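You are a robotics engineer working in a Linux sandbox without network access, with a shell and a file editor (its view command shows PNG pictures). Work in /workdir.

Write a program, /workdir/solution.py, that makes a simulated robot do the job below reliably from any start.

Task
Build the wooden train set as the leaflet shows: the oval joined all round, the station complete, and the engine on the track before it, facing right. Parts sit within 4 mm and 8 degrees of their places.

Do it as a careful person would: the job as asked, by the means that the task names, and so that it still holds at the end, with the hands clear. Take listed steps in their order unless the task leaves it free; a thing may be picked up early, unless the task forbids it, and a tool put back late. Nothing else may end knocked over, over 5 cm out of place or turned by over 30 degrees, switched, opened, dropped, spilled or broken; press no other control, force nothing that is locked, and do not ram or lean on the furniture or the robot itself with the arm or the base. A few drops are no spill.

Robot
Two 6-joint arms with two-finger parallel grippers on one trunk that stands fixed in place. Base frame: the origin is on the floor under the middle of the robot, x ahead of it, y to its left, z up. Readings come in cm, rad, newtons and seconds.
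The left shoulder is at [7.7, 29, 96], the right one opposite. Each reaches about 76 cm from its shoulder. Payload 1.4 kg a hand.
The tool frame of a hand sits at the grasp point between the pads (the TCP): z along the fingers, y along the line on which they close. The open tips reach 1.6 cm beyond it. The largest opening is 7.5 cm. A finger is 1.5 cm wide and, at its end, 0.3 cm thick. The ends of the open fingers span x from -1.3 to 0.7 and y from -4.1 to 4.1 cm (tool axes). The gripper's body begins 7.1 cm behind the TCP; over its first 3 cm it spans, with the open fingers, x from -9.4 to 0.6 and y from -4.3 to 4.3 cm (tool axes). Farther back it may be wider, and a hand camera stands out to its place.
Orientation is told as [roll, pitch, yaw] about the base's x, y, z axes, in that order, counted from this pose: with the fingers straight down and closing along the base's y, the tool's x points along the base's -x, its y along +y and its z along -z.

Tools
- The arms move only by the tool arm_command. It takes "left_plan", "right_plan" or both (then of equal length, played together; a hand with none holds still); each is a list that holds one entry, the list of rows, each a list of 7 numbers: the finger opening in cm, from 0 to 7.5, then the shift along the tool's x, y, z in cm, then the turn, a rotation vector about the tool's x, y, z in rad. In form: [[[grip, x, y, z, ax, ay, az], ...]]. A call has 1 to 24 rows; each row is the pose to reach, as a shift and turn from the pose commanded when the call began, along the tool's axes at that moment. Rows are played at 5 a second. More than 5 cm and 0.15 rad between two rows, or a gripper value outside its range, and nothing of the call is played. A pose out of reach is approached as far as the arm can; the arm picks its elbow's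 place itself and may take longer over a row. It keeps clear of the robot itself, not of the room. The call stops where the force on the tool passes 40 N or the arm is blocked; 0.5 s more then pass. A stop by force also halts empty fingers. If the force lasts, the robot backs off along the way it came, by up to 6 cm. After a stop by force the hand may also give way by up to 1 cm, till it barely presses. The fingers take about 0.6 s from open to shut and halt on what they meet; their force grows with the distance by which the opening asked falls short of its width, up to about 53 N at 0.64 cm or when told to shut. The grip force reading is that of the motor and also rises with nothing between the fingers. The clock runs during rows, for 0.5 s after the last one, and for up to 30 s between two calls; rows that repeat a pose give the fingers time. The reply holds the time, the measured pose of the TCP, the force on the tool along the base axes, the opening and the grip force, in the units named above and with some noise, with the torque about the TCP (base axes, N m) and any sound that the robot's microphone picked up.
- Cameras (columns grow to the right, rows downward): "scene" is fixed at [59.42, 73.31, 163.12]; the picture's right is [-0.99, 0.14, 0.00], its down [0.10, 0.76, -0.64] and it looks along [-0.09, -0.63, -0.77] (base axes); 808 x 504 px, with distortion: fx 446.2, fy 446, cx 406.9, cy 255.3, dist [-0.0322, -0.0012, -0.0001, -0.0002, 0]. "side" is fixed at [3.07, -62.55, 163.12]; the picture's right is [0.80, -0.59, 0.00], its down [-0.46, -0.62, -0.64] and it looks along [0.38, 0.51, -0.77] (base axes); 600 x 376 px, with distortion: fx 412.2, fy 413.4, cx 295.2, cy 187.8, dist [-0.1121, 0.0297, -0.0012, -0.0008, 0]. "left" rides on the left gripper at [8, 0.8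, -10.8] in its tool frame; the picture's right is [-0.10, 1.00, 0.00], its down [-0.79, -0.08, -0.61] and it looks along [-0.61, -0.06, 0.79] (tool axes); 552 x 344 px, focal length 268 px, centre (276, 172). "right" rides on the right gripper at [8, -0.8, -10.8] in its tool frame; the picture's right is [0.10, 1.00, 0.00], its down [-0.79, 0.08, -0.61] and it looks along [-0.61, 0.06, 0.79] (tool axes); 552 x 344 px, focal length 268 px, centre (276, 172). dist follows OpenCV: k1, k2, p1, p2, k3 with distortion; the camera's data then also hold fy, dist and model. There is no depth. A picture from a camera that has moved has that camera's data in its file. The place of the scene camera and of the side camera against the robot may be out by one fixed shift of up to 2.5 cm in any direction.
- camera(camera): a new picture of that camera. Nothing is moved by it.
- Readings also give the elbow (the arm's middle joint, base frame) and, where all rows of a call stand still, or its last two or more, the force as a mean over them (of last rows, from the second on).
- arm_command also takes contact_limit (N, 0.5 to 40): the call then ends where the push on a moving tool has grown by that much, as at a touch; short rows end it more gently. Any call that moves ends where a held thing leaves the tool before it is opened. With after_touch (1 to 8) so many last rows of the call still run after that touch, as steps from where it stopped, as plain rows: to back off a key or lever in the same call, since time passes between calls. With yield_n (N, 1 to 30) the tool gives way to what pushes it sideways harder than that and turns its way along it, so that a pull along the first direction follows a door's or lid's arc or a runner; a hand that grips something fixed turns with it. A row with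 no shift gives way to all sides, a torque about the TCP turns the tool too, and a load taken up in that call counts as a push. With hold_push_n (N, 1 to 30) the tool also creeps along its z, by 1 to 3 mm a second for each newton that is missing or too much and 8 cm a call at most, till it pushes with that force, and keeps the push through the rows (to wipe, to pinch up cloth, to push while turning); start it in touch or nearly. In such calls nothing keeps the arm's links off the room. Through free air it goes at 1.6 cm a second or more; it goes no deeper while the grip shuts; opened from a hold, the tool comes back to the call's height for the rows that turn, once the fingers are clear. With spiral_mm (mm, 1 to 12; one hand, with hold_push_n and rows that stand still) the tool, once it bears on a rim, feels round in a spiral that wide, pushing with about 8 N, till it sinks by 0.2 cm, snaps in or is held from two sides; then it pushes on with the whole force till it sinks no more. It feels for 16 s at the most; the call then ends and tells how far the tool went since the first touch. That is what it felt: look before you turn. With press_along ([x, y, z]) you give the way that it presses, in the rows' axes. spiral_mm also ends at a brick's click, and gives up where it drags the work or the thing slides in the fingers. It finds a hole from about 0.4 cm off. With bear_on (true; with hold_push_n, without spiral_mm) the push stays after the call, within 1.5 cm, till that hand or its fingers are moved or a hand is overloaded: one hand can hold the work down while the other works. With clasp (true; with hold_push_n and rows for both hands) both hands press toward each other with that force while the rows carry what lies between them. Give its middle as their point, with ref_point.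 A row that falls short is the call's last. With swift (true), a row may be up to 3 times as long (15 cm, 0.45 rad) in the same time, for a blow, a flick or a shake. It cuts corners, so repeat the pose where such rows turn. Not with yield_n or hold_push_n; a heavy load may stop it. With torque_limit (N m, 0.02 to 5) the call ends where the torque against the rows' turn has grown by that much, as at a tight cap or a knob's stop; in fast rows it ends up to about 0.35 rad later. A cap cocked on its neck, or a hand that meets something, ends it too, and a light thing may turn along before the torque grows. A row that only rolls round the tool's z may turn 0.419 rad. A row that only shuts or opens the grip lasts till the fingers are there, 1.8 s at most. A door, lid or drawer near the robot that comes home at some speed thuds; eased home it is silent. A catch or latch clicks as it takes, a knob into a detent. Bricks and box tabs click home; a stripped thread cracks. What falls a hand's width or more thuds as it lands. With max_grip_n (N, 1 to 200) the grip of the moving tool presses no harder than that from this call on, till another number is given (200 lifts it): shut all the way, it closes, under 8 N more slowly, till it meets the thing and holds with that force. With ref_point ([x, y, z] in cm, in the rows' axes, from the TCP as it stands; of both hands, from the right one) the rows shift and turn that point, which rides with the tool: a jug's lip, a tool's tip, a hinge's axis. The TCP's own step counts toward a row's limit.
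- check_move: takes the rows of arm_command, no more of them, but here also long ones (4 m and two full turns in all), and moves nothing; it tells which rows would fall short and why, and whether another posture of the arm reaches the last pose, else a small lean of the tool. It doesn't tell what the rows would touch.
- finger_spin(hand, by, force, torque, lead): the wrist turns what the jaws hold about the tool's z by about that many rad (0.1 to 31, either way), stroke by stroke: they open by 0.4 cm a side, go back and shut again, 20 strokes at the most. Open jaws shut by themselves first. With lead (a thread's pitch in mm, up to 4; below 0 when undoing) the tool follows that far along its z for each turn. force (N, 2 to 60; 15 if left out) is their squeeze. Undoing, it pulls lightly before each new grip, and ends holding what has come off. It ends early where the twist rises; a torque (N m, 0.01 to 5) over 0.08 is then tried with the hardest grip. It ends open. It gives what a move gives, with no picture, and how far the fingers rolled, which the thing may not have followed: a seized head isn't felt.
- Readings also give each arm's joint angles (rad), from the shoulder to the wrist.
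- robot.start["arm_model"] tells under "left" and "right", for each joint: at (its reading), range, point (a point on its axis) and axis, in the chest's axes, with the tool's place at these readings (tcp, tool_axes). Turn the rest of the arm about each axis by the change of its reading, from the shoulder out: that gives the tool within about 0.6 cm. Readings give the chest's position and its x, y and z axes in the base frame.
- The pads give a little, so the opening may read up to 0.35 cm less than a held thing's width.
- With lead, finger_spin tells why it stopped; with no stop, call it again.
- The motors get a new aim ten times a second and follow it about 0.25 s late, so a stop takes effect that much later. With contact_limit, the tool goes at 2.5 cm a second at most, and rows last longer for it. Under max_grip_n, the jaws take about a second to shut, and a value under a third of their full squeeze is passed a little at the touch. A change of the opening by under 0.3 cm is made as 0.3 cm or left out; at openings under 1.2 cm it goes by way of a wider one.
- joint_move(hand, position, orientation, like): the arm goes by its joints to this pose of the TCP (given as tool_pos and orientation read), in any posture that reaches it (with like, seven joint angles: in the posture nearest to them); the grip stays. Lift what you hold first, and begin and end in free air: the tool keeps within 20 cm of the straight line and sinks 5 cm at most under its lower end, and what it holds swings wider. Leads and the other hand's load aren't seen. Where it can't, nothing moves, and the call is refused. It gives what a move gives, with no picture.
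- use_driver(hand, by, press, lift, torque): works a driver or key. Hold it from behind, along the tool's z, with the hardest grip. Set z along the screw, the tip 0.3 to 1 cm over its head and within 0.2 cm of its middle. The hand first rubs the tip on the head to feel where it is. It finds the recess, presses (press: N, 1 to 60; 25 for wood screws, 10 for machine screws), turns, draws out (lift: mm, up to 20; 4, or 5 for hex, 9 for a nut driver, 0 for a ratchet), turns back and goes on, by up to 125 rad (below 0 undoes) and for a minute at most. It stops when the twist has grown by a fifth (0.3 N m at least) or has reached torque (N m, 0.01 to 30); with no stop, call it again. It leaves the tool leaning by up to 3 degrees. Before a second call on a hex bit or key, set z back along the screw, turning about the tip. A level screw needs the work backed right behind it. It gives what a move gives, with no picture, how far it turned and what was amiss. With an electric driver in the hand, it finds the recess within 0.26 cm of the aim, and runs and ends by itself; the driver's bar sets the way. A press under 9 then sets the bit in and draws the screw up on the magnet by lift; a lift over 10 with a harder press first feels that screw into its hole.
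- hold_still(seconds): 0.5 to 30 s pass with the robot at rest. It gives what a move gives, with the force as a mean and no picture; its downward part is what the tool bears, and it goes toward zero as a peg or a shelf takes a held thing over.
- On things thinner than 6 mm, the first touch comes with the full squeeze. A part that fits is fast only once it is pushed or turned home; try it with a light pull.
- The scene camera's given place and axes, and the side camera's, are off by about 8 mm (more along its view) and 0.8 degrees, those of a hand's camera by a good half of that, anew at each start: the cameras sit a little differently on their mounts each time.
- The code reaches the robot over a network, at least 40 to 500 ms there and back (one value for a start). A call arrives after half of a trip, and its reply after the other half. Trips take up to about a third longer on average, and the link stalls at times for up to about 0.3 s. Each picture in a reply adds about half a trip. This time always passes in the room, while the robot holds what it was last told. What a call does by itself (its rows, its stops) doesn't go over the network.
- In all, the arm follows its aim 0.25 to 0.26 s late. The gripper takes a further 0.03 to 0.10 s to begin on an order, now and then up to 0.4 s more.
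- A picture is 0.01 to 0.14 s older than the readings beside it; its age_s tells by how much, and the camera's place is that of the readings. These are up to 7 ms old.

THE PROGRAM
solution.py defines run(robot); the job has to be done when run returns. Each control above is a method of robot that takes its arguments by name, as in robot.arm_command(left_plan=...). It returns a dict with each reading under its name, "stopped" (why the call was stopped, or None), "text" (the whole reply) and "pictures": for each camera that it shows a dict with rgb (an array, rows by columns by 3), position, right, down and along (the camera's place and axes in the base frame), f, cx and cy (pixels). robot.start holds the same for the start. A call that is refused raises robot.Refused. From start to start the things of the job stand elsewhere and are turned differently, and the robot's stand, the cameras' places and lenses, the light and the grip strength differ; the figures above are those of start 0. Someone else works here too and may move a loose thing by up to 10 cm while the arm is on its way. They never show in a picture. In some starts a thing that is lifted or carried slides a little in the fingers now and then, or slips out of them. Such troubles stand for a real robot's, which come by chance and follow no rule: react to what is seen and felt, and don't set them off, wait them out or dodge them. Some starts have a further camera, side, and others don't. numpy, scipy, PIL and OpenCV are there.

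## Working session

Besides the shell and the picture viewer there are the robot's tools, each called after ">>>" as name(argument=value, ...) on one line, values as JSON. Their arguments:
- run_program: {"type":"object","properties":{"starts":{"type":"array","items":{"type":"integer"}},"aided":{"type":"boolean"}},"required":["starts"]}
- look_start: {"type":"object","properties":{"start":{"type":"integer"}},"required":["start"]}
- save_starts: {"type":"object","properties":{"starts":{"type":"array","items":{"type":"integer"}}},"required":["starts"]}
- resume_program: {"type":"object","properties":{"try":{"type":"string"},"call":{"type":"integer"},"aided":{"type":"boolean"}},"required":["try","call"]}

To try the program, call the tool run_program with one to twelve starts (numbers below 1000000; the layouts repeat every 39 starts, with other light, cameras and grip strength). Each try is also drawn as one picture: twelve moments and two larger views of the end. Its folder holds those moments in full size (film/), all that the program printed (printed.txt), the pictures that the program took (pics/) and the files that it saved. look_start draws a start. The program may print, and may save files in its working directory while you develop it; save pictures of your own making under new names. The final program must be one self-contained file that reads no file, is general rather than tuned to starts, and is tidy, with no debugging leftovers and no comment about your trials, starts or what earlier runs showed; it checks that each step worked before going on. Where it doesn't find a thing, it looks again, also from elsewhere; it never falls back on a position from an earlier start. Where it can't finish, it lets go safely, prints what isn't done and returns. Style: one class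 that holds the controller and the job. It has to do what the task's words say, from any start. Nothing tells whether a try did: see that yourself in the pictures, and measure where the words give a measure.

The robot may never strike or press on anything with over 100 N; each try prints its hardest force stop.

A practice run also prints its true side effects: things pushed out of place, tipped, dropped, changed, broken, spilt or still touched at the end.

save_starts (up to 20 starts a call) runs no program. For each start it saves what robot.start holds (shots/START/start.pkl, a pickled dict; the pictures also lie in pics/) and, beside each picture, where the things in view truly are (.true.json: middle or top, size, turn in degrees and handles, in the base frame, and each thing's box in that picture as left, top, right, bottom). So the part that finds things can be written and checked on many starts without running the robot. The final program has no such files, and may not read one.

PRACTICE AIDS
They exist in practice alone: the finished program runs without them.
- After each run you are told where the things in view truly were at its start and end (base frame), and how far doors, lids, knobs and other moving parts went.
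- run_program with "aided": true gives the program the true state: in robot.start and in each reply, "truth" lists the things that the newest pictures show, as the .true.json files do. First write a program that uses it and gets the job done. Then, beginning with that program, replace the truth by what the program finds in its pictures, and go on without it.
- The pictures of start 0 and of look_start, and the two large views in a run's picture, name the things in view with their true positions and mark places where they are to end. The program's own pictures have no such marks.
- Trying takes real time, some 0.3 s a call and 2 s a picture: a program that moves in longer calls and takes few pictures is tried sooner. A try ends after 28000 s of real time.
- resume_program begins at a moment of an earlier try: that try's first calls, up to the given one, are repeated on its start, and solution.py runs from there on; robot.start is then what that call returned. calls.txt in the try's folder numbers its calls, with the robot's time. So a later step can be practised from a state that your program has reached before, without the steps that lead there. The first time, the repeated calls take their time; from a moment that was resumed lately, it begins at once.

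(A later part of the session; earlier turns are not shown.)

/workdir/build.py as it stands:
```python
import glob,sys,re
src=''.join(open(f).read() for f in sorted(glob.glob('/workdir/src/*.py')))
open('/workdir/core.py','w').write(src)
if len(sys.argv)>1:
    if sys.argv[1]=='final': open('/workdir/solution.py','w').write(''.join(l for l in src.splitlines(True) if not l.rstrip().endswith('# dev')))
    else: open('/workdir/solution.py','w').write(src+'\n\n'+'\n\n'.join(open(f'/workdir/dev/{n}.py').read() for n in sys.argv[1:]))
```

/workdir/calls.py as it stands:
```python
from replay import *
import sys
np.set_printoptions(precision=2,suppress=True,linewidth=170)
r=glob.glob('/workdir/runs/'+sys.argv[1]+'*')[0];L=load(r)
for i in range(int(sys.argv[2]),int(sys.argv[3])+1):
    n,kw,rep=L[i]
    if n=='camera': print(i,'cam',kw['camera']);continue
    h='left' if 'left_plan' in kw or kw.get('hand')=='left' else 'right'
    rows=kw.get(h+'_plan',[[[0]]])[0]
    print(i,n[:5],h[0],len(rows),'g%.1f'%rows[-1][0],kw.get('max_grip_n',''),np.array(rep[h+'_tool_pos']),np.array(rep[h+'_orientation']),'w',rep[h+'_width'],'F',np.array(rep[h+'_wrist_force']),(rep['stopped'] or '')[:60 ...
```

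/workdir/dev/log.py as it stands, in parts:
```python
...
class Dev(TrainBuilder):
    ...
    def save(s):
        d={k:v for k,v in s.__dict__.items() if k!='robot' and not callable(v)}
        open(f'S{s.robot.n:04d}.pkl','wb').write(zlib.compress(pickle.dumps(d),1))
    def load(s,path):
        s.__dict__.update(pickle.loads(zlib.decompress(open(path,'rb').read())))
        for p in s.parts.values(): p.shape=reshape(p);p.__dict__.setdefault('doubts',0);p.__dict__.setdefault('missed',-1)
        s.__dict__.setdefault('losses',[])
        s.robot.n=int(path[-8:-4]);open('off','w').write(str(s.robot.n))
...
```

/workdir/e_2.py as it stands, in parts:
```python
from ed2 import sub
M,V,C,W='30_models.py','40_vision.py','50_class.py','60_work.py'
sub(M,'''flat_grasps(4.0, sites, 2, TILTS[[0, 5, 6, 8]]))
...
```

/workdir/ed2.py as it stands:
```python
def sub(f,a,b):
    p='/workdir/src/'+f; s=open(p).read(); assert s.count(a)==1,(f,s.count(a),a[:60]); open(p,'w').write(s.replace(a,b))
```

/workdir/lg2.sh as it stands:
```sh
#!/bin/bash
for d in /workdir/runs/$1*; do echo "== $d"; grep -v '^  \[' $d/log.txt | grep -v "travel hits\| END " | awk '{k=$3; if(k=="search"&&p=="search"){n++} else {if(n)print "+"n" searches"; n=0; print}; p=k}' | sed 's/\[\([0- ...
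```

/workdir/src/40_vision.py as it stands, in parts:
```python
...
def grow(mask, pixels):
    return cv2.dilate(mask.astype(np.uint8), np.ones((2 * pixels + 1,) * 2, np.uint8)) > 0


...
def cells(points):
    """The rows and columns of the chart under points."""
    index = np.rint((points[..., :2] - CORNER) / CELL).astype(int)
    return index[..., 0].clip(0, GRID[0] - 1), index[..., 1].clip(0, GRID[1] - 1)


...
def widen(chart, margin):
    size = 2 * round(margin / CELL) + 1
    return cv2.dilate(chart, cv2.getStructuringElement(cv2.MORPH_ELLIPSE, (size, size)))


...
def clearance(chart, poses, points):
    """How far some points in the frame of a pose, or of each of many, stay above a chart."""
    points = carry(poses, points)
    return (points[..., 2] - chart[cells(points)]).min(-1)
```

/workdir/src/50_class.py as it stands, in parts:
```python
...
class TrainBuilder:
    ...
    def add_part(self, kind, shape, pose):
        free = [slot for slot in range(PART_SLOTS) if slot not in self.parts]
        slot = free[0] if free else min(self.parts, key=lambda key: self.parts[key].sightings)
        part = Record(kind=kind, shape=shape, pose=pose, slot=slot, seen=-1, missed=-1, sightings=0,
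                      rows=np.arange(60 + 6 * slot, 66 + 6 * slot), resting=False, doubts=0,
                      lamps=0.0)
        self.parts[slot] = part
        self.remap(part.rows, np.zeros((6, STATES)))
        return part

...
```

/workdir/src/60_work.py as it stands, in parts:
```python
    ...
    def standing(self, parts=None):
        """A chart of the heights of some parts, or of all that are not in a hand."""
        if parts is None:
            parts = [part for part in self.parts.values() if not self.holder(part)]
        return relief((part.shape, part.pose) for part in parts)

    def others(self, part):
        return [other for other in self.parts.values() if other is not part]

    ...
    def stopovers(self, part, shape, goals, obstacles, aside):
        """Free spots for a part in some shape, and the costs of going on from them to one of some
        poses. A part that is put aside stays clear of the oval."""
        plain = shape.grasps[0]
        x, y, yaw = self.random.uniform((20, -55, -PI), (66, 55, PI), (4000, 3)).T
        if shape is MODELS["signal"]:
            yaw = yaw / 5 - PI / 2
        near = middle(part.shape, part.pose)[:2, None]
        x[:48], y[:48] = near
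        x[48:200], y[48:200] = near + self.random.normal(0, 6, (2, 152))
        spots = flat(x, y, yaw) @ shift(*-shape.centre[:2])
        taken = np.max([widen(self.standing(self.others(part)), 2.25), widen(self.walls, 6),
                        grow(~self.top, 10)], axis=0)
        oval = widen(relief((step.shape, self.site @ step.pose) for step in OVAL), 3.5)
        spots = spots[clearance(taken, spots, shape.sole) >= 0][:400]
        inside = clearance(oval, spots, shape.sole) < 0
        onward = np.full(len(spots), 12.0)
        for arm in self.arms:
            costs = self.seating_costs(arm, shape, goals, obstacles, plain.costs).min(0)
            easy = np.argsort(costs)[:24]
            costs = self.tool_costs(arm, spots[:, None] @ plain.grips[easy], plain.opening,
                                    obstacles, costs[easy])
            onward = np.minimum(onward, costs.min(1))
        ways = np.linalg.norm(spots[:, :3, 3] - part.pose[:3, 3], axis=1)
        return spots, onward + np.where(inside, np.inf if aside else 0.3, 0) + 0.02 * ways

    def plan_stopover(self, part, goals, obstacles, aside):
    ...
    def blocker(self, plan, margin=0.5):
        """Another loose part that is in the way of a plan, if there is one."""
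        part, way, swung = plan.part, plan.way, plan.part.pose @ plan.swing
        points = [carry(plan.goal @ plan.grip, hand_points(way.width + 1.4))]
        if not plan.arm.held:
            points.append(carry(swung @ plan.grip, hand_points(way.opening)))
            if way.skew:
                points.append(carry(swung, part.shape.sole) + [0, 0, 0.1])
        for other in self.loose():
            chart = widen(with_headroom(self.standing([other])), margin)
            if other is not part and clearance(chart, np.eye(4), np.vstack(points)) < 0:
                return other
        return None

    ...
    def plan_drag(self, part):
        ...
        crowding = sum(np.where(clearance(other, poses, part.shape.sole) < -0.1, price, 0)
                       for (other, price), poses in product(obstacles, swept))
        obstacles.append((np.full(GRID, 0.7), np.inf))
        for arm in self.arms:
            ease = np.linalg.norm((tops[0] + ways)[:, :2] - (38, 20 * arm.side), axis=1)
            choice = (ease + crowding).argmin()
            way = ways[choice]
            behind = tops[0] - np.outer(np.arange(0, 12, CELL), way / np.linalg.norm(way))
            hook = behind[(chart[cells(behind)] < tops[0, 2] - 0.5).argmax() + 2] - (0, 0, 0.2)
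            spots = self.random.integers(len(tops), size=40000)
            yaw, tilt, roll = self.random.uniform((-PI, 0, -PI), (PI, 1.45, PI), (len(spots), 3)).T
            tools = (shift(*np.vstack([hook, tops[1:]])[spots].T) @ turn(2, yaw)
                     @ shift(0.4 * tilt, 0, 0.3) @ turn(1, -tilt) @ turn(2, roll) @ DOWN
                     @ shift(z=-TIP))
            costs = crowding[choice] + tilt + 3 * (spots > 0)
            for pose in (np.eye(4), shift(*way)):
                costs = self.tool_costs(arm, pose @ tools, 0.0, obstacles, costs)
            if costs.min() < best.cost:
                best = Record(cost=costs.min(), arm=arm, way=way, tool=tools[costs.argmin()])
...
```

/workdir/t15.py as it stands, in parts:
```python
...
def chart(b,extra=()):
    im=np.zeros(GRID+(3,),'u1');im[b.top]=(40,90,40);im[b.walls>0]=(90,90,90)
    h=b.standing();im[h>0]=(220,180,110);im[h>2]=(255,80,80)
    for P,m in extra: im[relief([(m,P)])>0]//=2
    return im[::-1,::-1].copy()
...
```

```bash
cd /workdir && ./lg2.sh 050 'FLIP|TOPP|Setb|drag|tipped|aside|search|lost|Not in'
```

```text
== /workdir/runs/050_start197
30 aside curve [ 30.11 -13.42] 1.97|64 FLIP roof 3.89|81 tipped [ 0.01 0. -0. -0.09 0.05 0.01] 4.2|88 TOPPLED roof 0 1.0|88 aside roof [55.86 31.79] 5.85|Setback: the left arm was stopped: None|Setback: the left arm was stopped: stopped in row 2 (left hand): the force on the tool passed its li|95 TOPPLED roof 0 1.0|95 aside roof [55.99 31.8 ] inf|95 drag roof 0.93 (array([-1.81, -6.76, 0. ]), np.True_)|110 FLIP curve 4.81|133 TOPPLED curve 0 1.0|133 aside curve [52.18 30.76] 3.2|Setback: the fingers do not get round the curve|143 TOPPLED curve 0 1.0|143 aside curve [52.16 30.78] 4.57|Setback: the roof is in the way of the curve|149 TOPPLED curve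 0 0.99|149 aside curve [52.16 30.8 ] 14.28|149 aside roof [58.15 32.56] 2.79|Setback: the roof is not where it was expected|155 TOPPLED curve 0 1.0|155 aside curve [52.37 30.74] 14.38|155 aside roof [57.55 31.75] inf|155 drag roof 0.97 (array([ 1.81, -6.76, 0. ]), np.True_)|166 TOPPLED curve 0 0.97|166 aside curve [51.95 30.79] 14.29|166 aside roof [57.05 31.48] inf|166 drag roof 0.95 (array([ 1.81, -6.76, 0. ]), np.True_)|180 TOPPLED curve 0 1.0|180 aside curve [52.11 30.83] 14.15|180 aside roof [57.27 31.19] inf|180 drag roof 0.95 (array([ 1.81, -6.76, 0. ]), np.True_)|195 TOPPLED curve 0 0.93|195 aside curve [52.1 30.83] 14.71|195 aside roof [57.34 31.1 ] inf|195 drag roof 0.96 (array([ 1.81, -6.76, 0. ]), np.True_)|209 TOPPLED curve 0 0.99|209 aside curve [52.11 30.81] 5.14|Setback: the fingers do not get round the curve|222 TOPPLED curve 0 1.0|222 aside curve [52.16 30.79] 5.92|241 tipped [-0.02 0.01 0. -0.1 -0.19 -0.37] 3.99|247 FLIP curve 6.82|270 TOPPLED curve 1 0.78|270 drag curve 0.67 (array([-3.79, -2.43, -0. ]), np.True_)|281 TOPPLED curve 0 0.99|281 aside curve [ 55.03 -13.05] 4.67|301 tipped [-0.01 -0.01 0.01 0.11 -0.03 -0.12] 4.03|308 NOFLIP roof|308 FLIP curve 5.0|331 TOPPLED curve 1 0.93|331 drag curve 3.96 (array([-4.45, 0.69, -0. ]), np.True_)|349 TOPPLED roof 0 0.98|349 aside roof [58.23 31.12] inf|349 drag roof 1.09 (array([-7., 0., 0.]), np.True_)|361 TOPPLED curve 0 1.0|361 aside curve [60.29 20.7 ] 13.19|361 aside roof [57.21 31.21] 2.71|378 tipped [ 0. -0. 0. 0.22 0.19 0.22] 4.05|384 TOPPLED curve 0 1.0|384 aside curve [59.63 20.61] 12.83|384 aside roof [51.06 36.67] 0.87|400 TOPPLED curve 0 1.0|400 aside curve [59.64 20.57] 13.06|400 aside roof [50.97 36.58] 0.85|418 TOPPLED curve 0 1.0|418 aside curve [59.65 20.56] 12.69|418 aside roof [50.94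 36.54] 1.37|434 TOPPLED curve 0 1.0|434 aside curve [59.65 20.56] 12.92|434 aside roof [50.91 36.49] 1.22|449 TOPPLED curve 0 1.0|449 aside curve [59.67 20.57] 12.78|449 aside roof [53.81 34.92] 0.88|464 TOPPLED curve 0 1.0|464 aside curve [59.68 20.57] 12.75|464 aside roof [53.7 34.73] 0.86|481 TOPPLED curve 0 0.98|481 aside curve [59.68 20.57] 13.05|481 aside roof [53.62 34.5 ] 0.86|497 TOPPLED curve 0 0.95|497 aside curve [59.71 20.56] 13.19|497 aside roof [53.76 34.25] 0.86|514 TOPPLED curve 0 0.97|514 aside curve [59.72 20.57] 12.78|514 aside roof [53.72 34.09] 0.88|530 TOPPLED curve 0 0.99|530 aside curve [59.76 20.55] 13.21|530 aside roof [53.63 33.92] 0.86|545 TOPPLED curve 0 0.97|545 aside curve [59.74 20.56] 13.07|545 aside roof [53.52 33.83] 0.85|561 TOPPLED curve 0 1.0|561 aside curve [59.73 20.56] 13.14|561 aside roof [53.43 33.71] 1.08|579 TOPPLED curve 0 1.0|579 aside curve [59.72 20.55] 5.47|594 tipped [ 0.01 -0.01 -0.01 0.11 0.37 -0.18] 4.01|600 TOPPLED tree 0 0.74|600 aside tree [40.37 22.55] 8.95|615 TOPPLED tree 0 0.78|615 aside tree [39.81 26.72] 4.23|Setback: the tree is not where it was expected|630 TOPPLED tree 0 0.9|630 aside tree [39.85 26.81] 4.99|651 TOPPLED tree 0 0.89|651 aside tree [39.88 22.12] 2.7|
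== /workdir/runs/050_start201
30 aside curve [ 37.77 -13.09] 1.19|47 aside curve [ 48.33 -20.46] 1.44|63 aside post [46.65 -5.24] 1.3|97 NOFLIP roof|97 FLIP curve 6.47|121 TOPPLED curve 1 0.62|121 drag curve 9.97 (array([ 2.96, -3.39, 0. ]), np.True_)|133 FLIP curve 6.47|158 TOPPLED curve 1 0.62|158 drag curve 0.85 (array([-3.65, 2.63, -0. ]), np.True_)|169 TOPPLED curve 0 1.0|169 aside curve [ 59.56 -47.5 ] 16.22|169 aside post [ 55.41 -41.86] 1.7|184 TOPPLED curve 0 1.0|184 aside curve [ 59.56 -47.51] 15.94|184 aside post [ 52.29 -40.03] 1.0|201 TOPPLED curve 0 1.0|201 aside curve [ 59.56 -47.51] 6.58|220 tipped [ 0.01 0.01 -0. -0.21 0.02 -0.1 ] 4.0|226 NOFLIP roof|226 FLIP curve 6.6|248 TOPPLED curve 1 0.86|248 drag curve 0.69 (array([-4.03, -2.01, -0. ]), np.True_)|260 TOPPLED curve 0 0.99|260 aside curve [58.24 35.36] 3.14|275 tipped [-0.01 -0. -0. 0.04 -0.07 -0.19] 4.03|
== /workdir/runs/050_start203
51 FLIP roof 3.09|Setback: the left arm was stopped: stopped in row 6 (left hand): the held thing left the tool|64 lost roof [38.43 64.71 0. ]|77 search ['roof'] [81.62 68.35 1.5 ]|+16 searches|123 FLIP curve 3.61|145 TOPPLED curve 1 0.72|145 drag curve 0.33 (array([-2.71, -3.59, -0. ]), np.True_)|156 TOPPLED curve 0 1.0|156 aside curve [37.13 42.78] 9.99|172 TOPPLED curve 0 1.0|172 aside curve [37.13 43.04] 3.08|188 tipped [-0.01 -0. -0. 0.14 -0.15 -0.12] 4.03|194 FLIP curve 3.53|216 TOPPLED curve 1 0.75|216 drag curve 0.47 (array([-3.5 , -2.83, -0. ]), np.True_)|229 TOPPLED curve 0 1.0|229 aside curve [48.47 38.84] 5.05|245 tipped [-0.01 -0. 0. 0.14 -0.09 -0.28] 4.0|251 NOFLIP roof|251 FLIP curve 5.27|281 search ['roof'] [75.71 40.32 1.5 ]|+20 searches|333 TOPPLED curve 1 0.73|333 drag curve 0.56 (array([ 3.34, -3.01, 0. ]), np.True_)|
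== /workdir/runs/050_start205
33 aside curve [ 35.63 -15.08] 1.23|50 aside curve [ 20.23 -12.83] 6.35|84 FLIP roof 3.29|101 tipped [ 0.01 0. -0. 0.04 0.12 0.13] 4.21|107 TOPPLED roof 0 0.99|107 aside roof [37.28 20.88] 3.06|Setback: the left arm was stopped: stopped in row 3 (left hand): the held thing left the tool|Setback: the left arm was stopped: stopped in row 1 (left hand): the held thing left the tool|118 lost roof [37.19 20.75 0. ]|122 TOPPLED roof 0 1.0|122 aside roof [36.37 20.87] 5.7|137 tipped [ 0.01 -0. -0. 0.16 0.16 -0.1 ] 4.21|143 FLIP curve 5.14|164 TOPPLED curve 1 0.88|164 drag curve 19.52 (array([ 2.29, -3.87, 0. ]), np.True_)|175 FLIP curve 7.66|198 TOPPLED curve 1 0.63|198 drag curve 0.8 (array([-4.47, 0.53, -0. ]), np.True_)|210 TOPPLED curve 0 1.0|210 aside curve [ 61.04 -40.56] 13.35|210 aside signal [ 52.42 -29.74] 0.93|230 TOPPLED curve 0 1.0|230 aside curve [ 61.05 -40.57] 13.28|230 aside signal [ 52.47 -29.87] 0.94|247 TOPPLED curve 0 1.0|247 aside curve [ 61.03 -40.58] 13.18|247 aside signal [ 52.5 -29.93] 0.94|264 TOPPLED curve 0 1.0|264 aside curve [ 61.05 -40.61] 13.57|264 aside post [ 58.62 -26.82] 1.72|283 TOPPLED curve 0 0.98|283 aside curve [ 61.07 -40.6 ] 4.15|303 tipped [ 0.01 0.01 0. -0.28 0.21 0.08] 4.03|309 NOFLIP roof|309 FLIP curve 7.81|Setback: the curve is in the way of the curve|
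```

```bash
cd /workdir && sed -i "s/,(rep\['stopped'\] or '')\[:60\])/,np.delete(rep[h+'_joint angles'],2) if len(sys.argv)>4 else '',(rep['stopped'] or '')[:60])/" calls.py && python3 calls.py 050_start197 88 95 j; python3 calls.py 049_start197 105 113 j; python3 - <<'EOF'
from PIL import Image
import glob
d='runs/050_start197';c=sorted(glob.glob(d+'/L*.jpg'))
ns=[88,95,101,104,107,110,152,158,160]
M=Image.new('RGB',(460*3,287*3))
for k,n in enumerate(ns):
    g=[x for x in c if int(x[-8:-4])<=n][-1];print(g[-8:],end=' ')
    M.paste(Image.open(g).resize((460,287)),((k%3)*460,(k//3)*287))
M.save('v/s.png')
EOF
```

```text
88 cam left
89 arm_c l 16 g5.7  [58.18 34.92 82.98] [0.12 0.54 2.01] w 5.59 F [-3.3 -2.8 -0.5] [-0.33  1.24  0.66  1.31  1.02  1.63] 
90 cam left
91 arm_c l 5 g5.7  [61.69 35.99 79.56] [-0.03  0.59  1.95] w 5.61 F [-13.5  -6.4   0. ] [-0.34  1.39  0.51  1.18  0.99  1.64] 
92 arm_c l 6 g5.7  [61.38 35.89 78.1 ] [-0.02  0.6   1.96] w 5.59 F [ 9.   4.  -3.4] [-0.34  1.4   0.56  1.13  0.97  1.63] stopped in row 2 (left hand): the force on the tool passed i
93 arm_c l 7 g5.7  [61.93 35.78 86.68] [-0.09  0.6   1.92] w 5.59 F [-1.4 -0.7 -2.1] [-0.34  1.25  0.53  1.25  0.97  1.64] 
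94 joint l 1 g0.0  [62.01 35.77 86.63] [-0.09  0.6   1.91] w 5.59 F [-5.8 -2.   0.1] [-0.34  1.25  0.53  1.24  0.97  1.65] 
95 cam left
105 arm_c l 20 g5.7  [55.2  19.03 85.2 ] [ 0.11  0.48 -1.68] w 5.59 F [ 0.6  1.  -1.3] [ 0.45  1.19  0.65  1.36  2.06 -1.24] 
106 arm_c l 7 g5.7  [55.91 17.88 83.82] [-0.15  0.56 -2.14] w 5.59 F [ 0.2  0.  -1.4] [ 0.48  1.23  0.66  1.37  2.13 -1.58] 
107 cam left
108 arm_c l 5 g5.7  [56.59 17.23 79.38] [-0.15  0.56 -2.15] w 5.59 F [-7.7  5.8 -0.5] [ 0.49  1.36  0.57  1.33  2.14 -1.58] 
109 cam left
110 arm_c l 4 g5.7  [58.31 16.32 79.69] [-0.05  0.57 -2.1 ] w 5.59 F [-11.2   8.2   0.1] [ 0.49  1.39  0.5   1.28  2.14 -1.58] 
111 arm_c l 6 g5.7  [59.74 15.66 84.27] [ 0.07  0.57 -2.04] w 5.59 F [-5.4  5.2 -3.1] [ 0.49  1.32  0.46  1.29  2.14 -1.59] 
112 arm_c l 4 g5.7  [58.25 16.54 85.82] [-0.01  0.57 -2.09] w 5.59 F [ 5.8 -1.4 -3.5] [ 0.49  1.25  0.55  1.34  2.14 -1.6 ] 
113 joint l 1 g0.0  [58.71 16.38 86.3 ] [ 0.02  0.58 -2.07] w 5.59 F [-9.5  6.5  0.8] [ 0.49  1.24  0.55  1.32  2.15 -1.6 ] 
0088.jpg 0095.jpg 0099.jpg 0099.jpg 0107.jpg 0110.jpg 0152.jpg 0158.jpg 0158.jpg 
```

View /workdir/v/s.png

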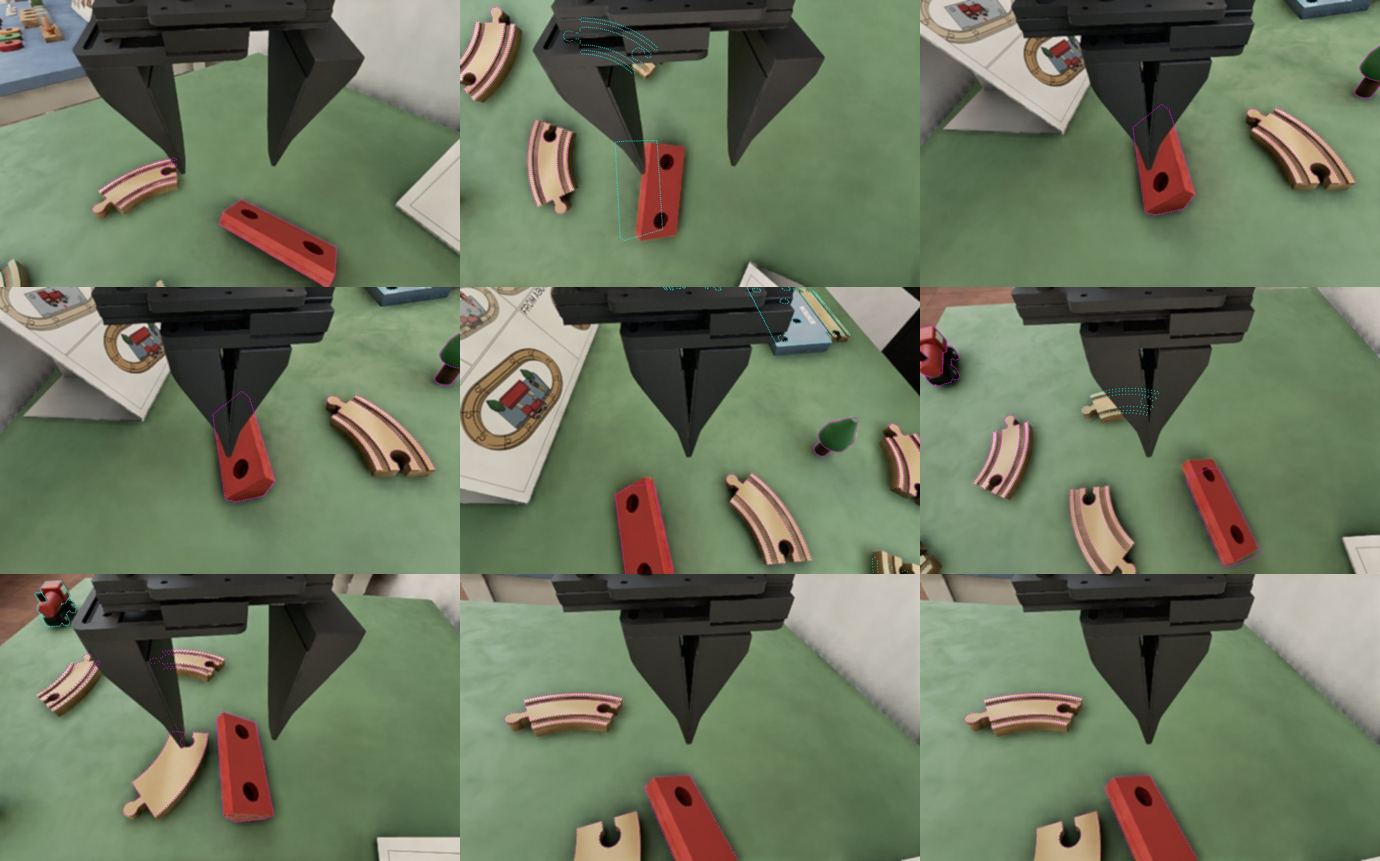

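```bash
cd /workdir && python3 - <<'EOF'
from ed2 import sub
sub('50_class.py','''                      lamps=0.0)''','''                      lamps=0.0, shunned=np.zeros((0, 3)))''')
sub('60_work.py','''        taken = np.max([widen(self.standing(self.others(part)), 2.25), widen(self.walls, 6),
                        grow(~self.top, 10)], axis=0)
''','''        taken = self.standing(self.others(part))
        taken[cells(part.shunned[part.shunned[:, 2] < 2 * shape.centre[2] + 1.5])] = 1
        taken = np.max([widen(taken, 2.25), widen(self.walls, 6), grow(~self.top, 10)], axis=0)
''')
sub('60_work.py','''        return spots, onward + np.where(inside, np.inf if aside else 0.3, 0) + 0.02 * ways
''','''        onward += 0.3 * (clearance(grow(~self.top, 28), spots, shape.sole) < 0)
        return spots, onward + np.where(inside, np.inf if aside else 0.3, 0) + 0.02 * ways
''')
sub('60_work.py','''        """Another loose part that is in the way of a plan, if there is one."""''','''        """Another loose part that is in the way of a plan, if there is one. It is to shun that
        room when it is put aside."""''')
sub('60_work.py','''np.vstack(points)) < 0:
                return other''','''np.vstack(points)) < 0:
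                other.shunned = np.vstack(points)
                return other''')
sub('60_work.py','''            hook = behind[(chart[cells(behind)] < tops[0, 2] - 0.5).argmax() + 2] - (0, 0, 0.2)
''','''            hook = behind[(chart[cells(behind)] < tops[0, 2] - 0.5).argmax() + 2] - (0, 0, 0.2)
            hook[2] = min(hook[2], chart[cells(hook)] + 1.2) if sites else hook[2]
''')
sub('../dev/log.py',"p.__dict__.setdefault('missed',-1)","p.__dict__.setdefault('missed',-1);p.__dict__.setdefault('shunned',np.zeros((0,3)))")
EOF
python3 build.py rec log flip3 main && python3 lint.py 2>&1 | tail -5
```

```text
long 2402
long 2405
long 2408
long 2426
long 2432
```

>>> run_program(starts=[197,205])

```text
start 197: the program ran to its end; ended at 591 s after 349 calls; force stops 0; side effects: none; picture: runs/051_start197/film.png
truly, at the start (base frame, cm): toy station middle [40.0, 4.1, 74.9], turned -137.0 degrees; curved track middle [55.3, -18.4, 74.6], turned -57.0 degrees; curved track middle [46.0, -18.3, 74.6], turned 92.0 degrees; curved track middle [37.0, -20.5, 74.6], turned -91.0 degrees; curved track middle [30.4, -14.7, 74.6], turned -95.0 degrees; straight track middle [39.5, -35.2, 74.6], turned -17.0 degrees; curved track middle [48.1, 29.1, 74.6], turned -69.0 degrees; curved track middle [51.1, 43.9, 74.6], turned 177.0 degrees; curved track middle [37.6, 38.4, 74.6], turned 83.0 degrees; curved track middle [30.0, 25.4, 74.6], turned -110.0 degrees; toy engine middle [26.3, 53.6, 76.6], turned -74.0 degrees; roof post middle [39.4, -47.9, 77.0], turned -147.0 degrees; roof post middle [58.1, -31.6, 77.0], turned -18.0 degrees; toy signal middle [52.1, -35.1, 77.5], turned -121.0 degrees; toy tree middle [38.9, 22.5, 77.3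], turned 67.0 degrees; toy tree middle [34.8, -43.2, 77.3], turned -161.0 degrees
truly, at the end (base frame, cm): toy station middle [32.5, -4.4, 74.9], turned -89.0 degrees; curved track middle [55.3, -18.4, 74.6], turned -57.0 degrees; curved track middle [46.0, -18.3, 74.6], turned 92.0 degrees; curved track middle [37.0, -20.5, 74.6], turned -91.0 degrees; curved track middle [29.0, -53.3, 74.6], turned -171.0 degrees; straight track middle [39.5, -35.2, 74.6], turned -17.0 degrees; curved track middle [47.8, 30.2, 74.6], turned -69.0 degrees; curved track middle [51.1, 43.9, 74.6], turned 177.0 degrees; curved track middle [44.0, 25.9, 75.3], turned 178.0 degrees; curved track middle [48.1, 51.9, 74.6], turned 0.0 degrees; toy engine middle [26.3, 53.6, 76.6], turned -74.0 degrees; roof post middle [39.4, -47.9, 77.0], turned -147.0 degrees; roof post middle [58.1, -31.6, 77.0], turned -18.0 degrees; toy signal middle [52.1, -35.1, 77.5], turned -121.0 degrees; toy tree middle [38.9, 22.5, 77.3], turned 67.0 degrees; toy tree middle [34.8, -43.2, 77.3], turned -161.0 degrees
3 retries;  [349 t=590] END sta 0.0/0.0/0, CURVE, CURVE, CURVE, CURVE, STRAIGHT, CURVE, CURVE, CURVE, CURVE, ENGINE, SIGNAL, TREE, TREE, POST, POST, ROOF

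start 205: the program ran to its end; ended at 405 s after 255 calls; force stops 0; side effects: none; picture: runs/051_start205/film.png
truly, at the start (base frame, cm): toy station middle [41.0, 5.7, 74.9], turned -9.0 degrees; curved track middle [65.2, -13.2, 74.6], turned 37.0 degrees; curved track middle [43.2, -30.0, 74.6], turned -81.0 degrees; curved track middle [37.2, -14.0, 74.6], turned 103.0 degrees; curved track middle [22.4, -12.9, 74.6], turned -93.0 degrees; straight track middle [28.1, -42.6, 74.6], turned -146.0 degrees; curved track middle [49.2, 22.3, 74.6], turned -144.0 degrees; curved track middle [49.0, 40.0, 74.6], turned -110.0 degrees; curved track middle [34.6, 38.3, 74.6], turned 85.0 degrees; curved track middle [23.2, 35.4, 74.6], turned -74.0 degrees; toy engine middle [28.5, 51.3, 76.6], turned 43.0 degrees; roof post middle [55.5, 4.9, 77.0], turned -167.0 degrees; roof post middle [60.6, -25.9, 77.0], turned 67.0 degrees; toy signal middle [54.5, -28.9, 77.5], turned -89.0 degrees; toy tree middle [41.9, 49.4, 77.3], turned 102.0 degrees; toy tree middle [51.4, -12.9, 77.3], turned 155.0 degrees
truly, at the end (base frame, cm): toy station middle [32.3, -5.7, 74.9], turned -90.0 degrees; curved track middle [65.2, -13.2, 74.6], turned 37.0 degrees; curved track middle [43.2, -30.0, 74.6], turned -81.0 degrees; curved track middle [51.4, -39.8, 74.6], turned -77.0 degrees; curved track middle [49.2, -49.7, 74.6], turned -163.0 degrees; straight track middle [28.1, -42.6, 74.6], turned -146.0 degrees; curved track middle [49.2, 22.3, 74.6], turned -144.0 degrees; curved track middle [49.0, 40.0, 74.6], turned -110.0 degrees; curved track middle [34.6, 38.3, 74.6], turned 85.0 degrees; curved track middle [23.2, 35.4, 74.6],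 turned -74.0 degrees; toy engine middle [28.5, 51.3, 76.6], turned 43.0 degrees; roof post middle [55.5, 4.9, 77.0], turned -167.0 degrees; roof post middle [60.6, -25.9, 77.0], turned 67.0 degrees; toy signal middle [54.5, -28.9, 77.5], turned -89.0 degrees; toy tree middle [41.9, 49.4, 77.3], turned 102.0 degrees; toy tree middle [51.4, -12.9, 77.3], turned 155.0 degrees
4 retries;  [255 t=405] END sta 0.0/0.0/0, CURVE, CURVE, CURVE, CURVE, STRAIGHT, CURVE, CURVE, CURVE, CURVE, ENGINE, SIGNAL, TREE, TREE, POST, POST, ROOF
```

```bash
cd /workdir && ./lg2.sh 051 'FLIP|TOPP|Setb|drag|tipped|aside|search|lost|Not in'; tail -8 runs/051_start197/log.txt | cut -c1-120
```

```text
== /workdir/runs/051_start197
30 aside curve [ 30.12 -13.49] 2.28|Setback: the fingers did not close on the station as they should|75 FLIP roof 3.5|92 tipped [-0.01 0. 0. 0.02 -0.11 -0.05] 4.2|98 TOPPLED roof 0 0.96|98 aside roof [51.64 20.14] 2.41|Setback: the left arm was stopped: stopped in row 14 (left hand): the held thing left the tool|121 FLIP curve 5.04|142 TOPPLED curve 1 0.92|142 drag curve 0.86 (array([-4.41, 0.88, -0. ]), np.True_)|161 TOPPLED curve 0 0.92|161 aside curve [56.5 57.65] 15.87|178 TOPPLED curve 0 0.99|178 aside curve [27.71 23.5 ] 3.79|194 tipped [-0. 0.01 -0. -0.33 -0.28 -0.17] 4.01|201 FLIP curve 4.46|224 TOPPLED curve 1 0.69|224 drag curve 0.49 (array([-3.15, 3.22, -0. ]), np.True_)|238 TOPPLED curve 0 0.97|238 aside curve [54.06 36.21] 12.31|255 TOPPLED curve 0 0.97|255 aside curve [47.63 33.83] 3.34|273 tipped [ 0.02 0. -0.01 -0.08 0.12 -0.24] 4.01|279 FLIP roof 4.66|294 tipped [ 0.01 -0. -0. 0.04 0.07 -0.17] 4.2|303 TOPPLED roof 0 1.0|303 aside roof [51.54 19.85] 2.46|Setback: the left arm was stopped: stopped in row 20 (left hand): the held thing left the tool|324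 FLIP curve 5.77|
== /workdir/runs/051_start205
36 aside curve [ 35.64 -14.96] 1.32|54 aside curve [ 20.26 -12.75] 6.4|88 NOFLIP roof|88 FLIP curve 5.49|Setback: the right arm was stopped: stopped in row 20 (right hand): the held thing left the tool|102 lost curve [ 43.23 -44.94 0. ]|108 TOPPLED curve 0 1.0|108 aside curve [ 33.7 -34.7] 11.41|123 TOPPLED curve 0 1.0|123 aside curve [ 28.48 -33.37] 3.55|138 tipped [ 0. 0. 0. -0.12 0.08 0.01] 4.03|144 FLIP curve 3.92|165 TOPPLED curve 2 0.92|165 drag curve 0.43 (array([ 1.61, -4.2 , -0. ]), np.True_)|176 FLIP roof 3.32|194 tipped [-0. 0. -0. -0.15 -0.07 -0.16] 4.21|200 TOPPLED roof 0 1.0|200 aside roof [39.45 28.17] 11.62|216 TOPPLED roof 0 0.99|216 aside roof [40.44 27.13] 2.55|Setback: the spot for the roof is taken|232 aside roof [43.56 22.35] 1.33|Setback: the left arm was stopped: stopped in row 18 (left hand): the held thing left the tool|244 FLIP curve 5.67|Setback: the fingers do not get round the curve|
[324 t=551] FLIP curve 5.77
  [333] grip curve l d=[ 0.4  0.2 -0.3] rot=[-0.   0.2 -0. ] q=0.95 w=5.44
  [336] lifted curve l d=[-0.2 -1.  -0.7] rot=[-0.2  0.2  0.2] q=0.89 w=3.95
  [340] down curve l d=[-0.6  1.2 -0.2] rot=[ 0.   0.2 -0.1] q=0.89 w=3.95
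[345 t=585] doubt 1 [42.15 27.5   1.44]
[347 t=588] doubt 1 [42.17 27.46  1.37]
done
[349 t=590] END sta 0.0/0.0/0, CURVE, CURVE, CURVE, CURVE, STRAIGHT, CURVE, CURVE, CURVE, CURVE, ENGINE, SIGNAL, TREE, T
```

```bash
cd /workdir && mkdir -p src_v9 && cp src/*.py src_v9/ && python3 build.py rec log main && df -h . | tail -1 && du -sh runs
```

```text
/dev/vda        252G   44G   38G  54% /
42G	runs
```

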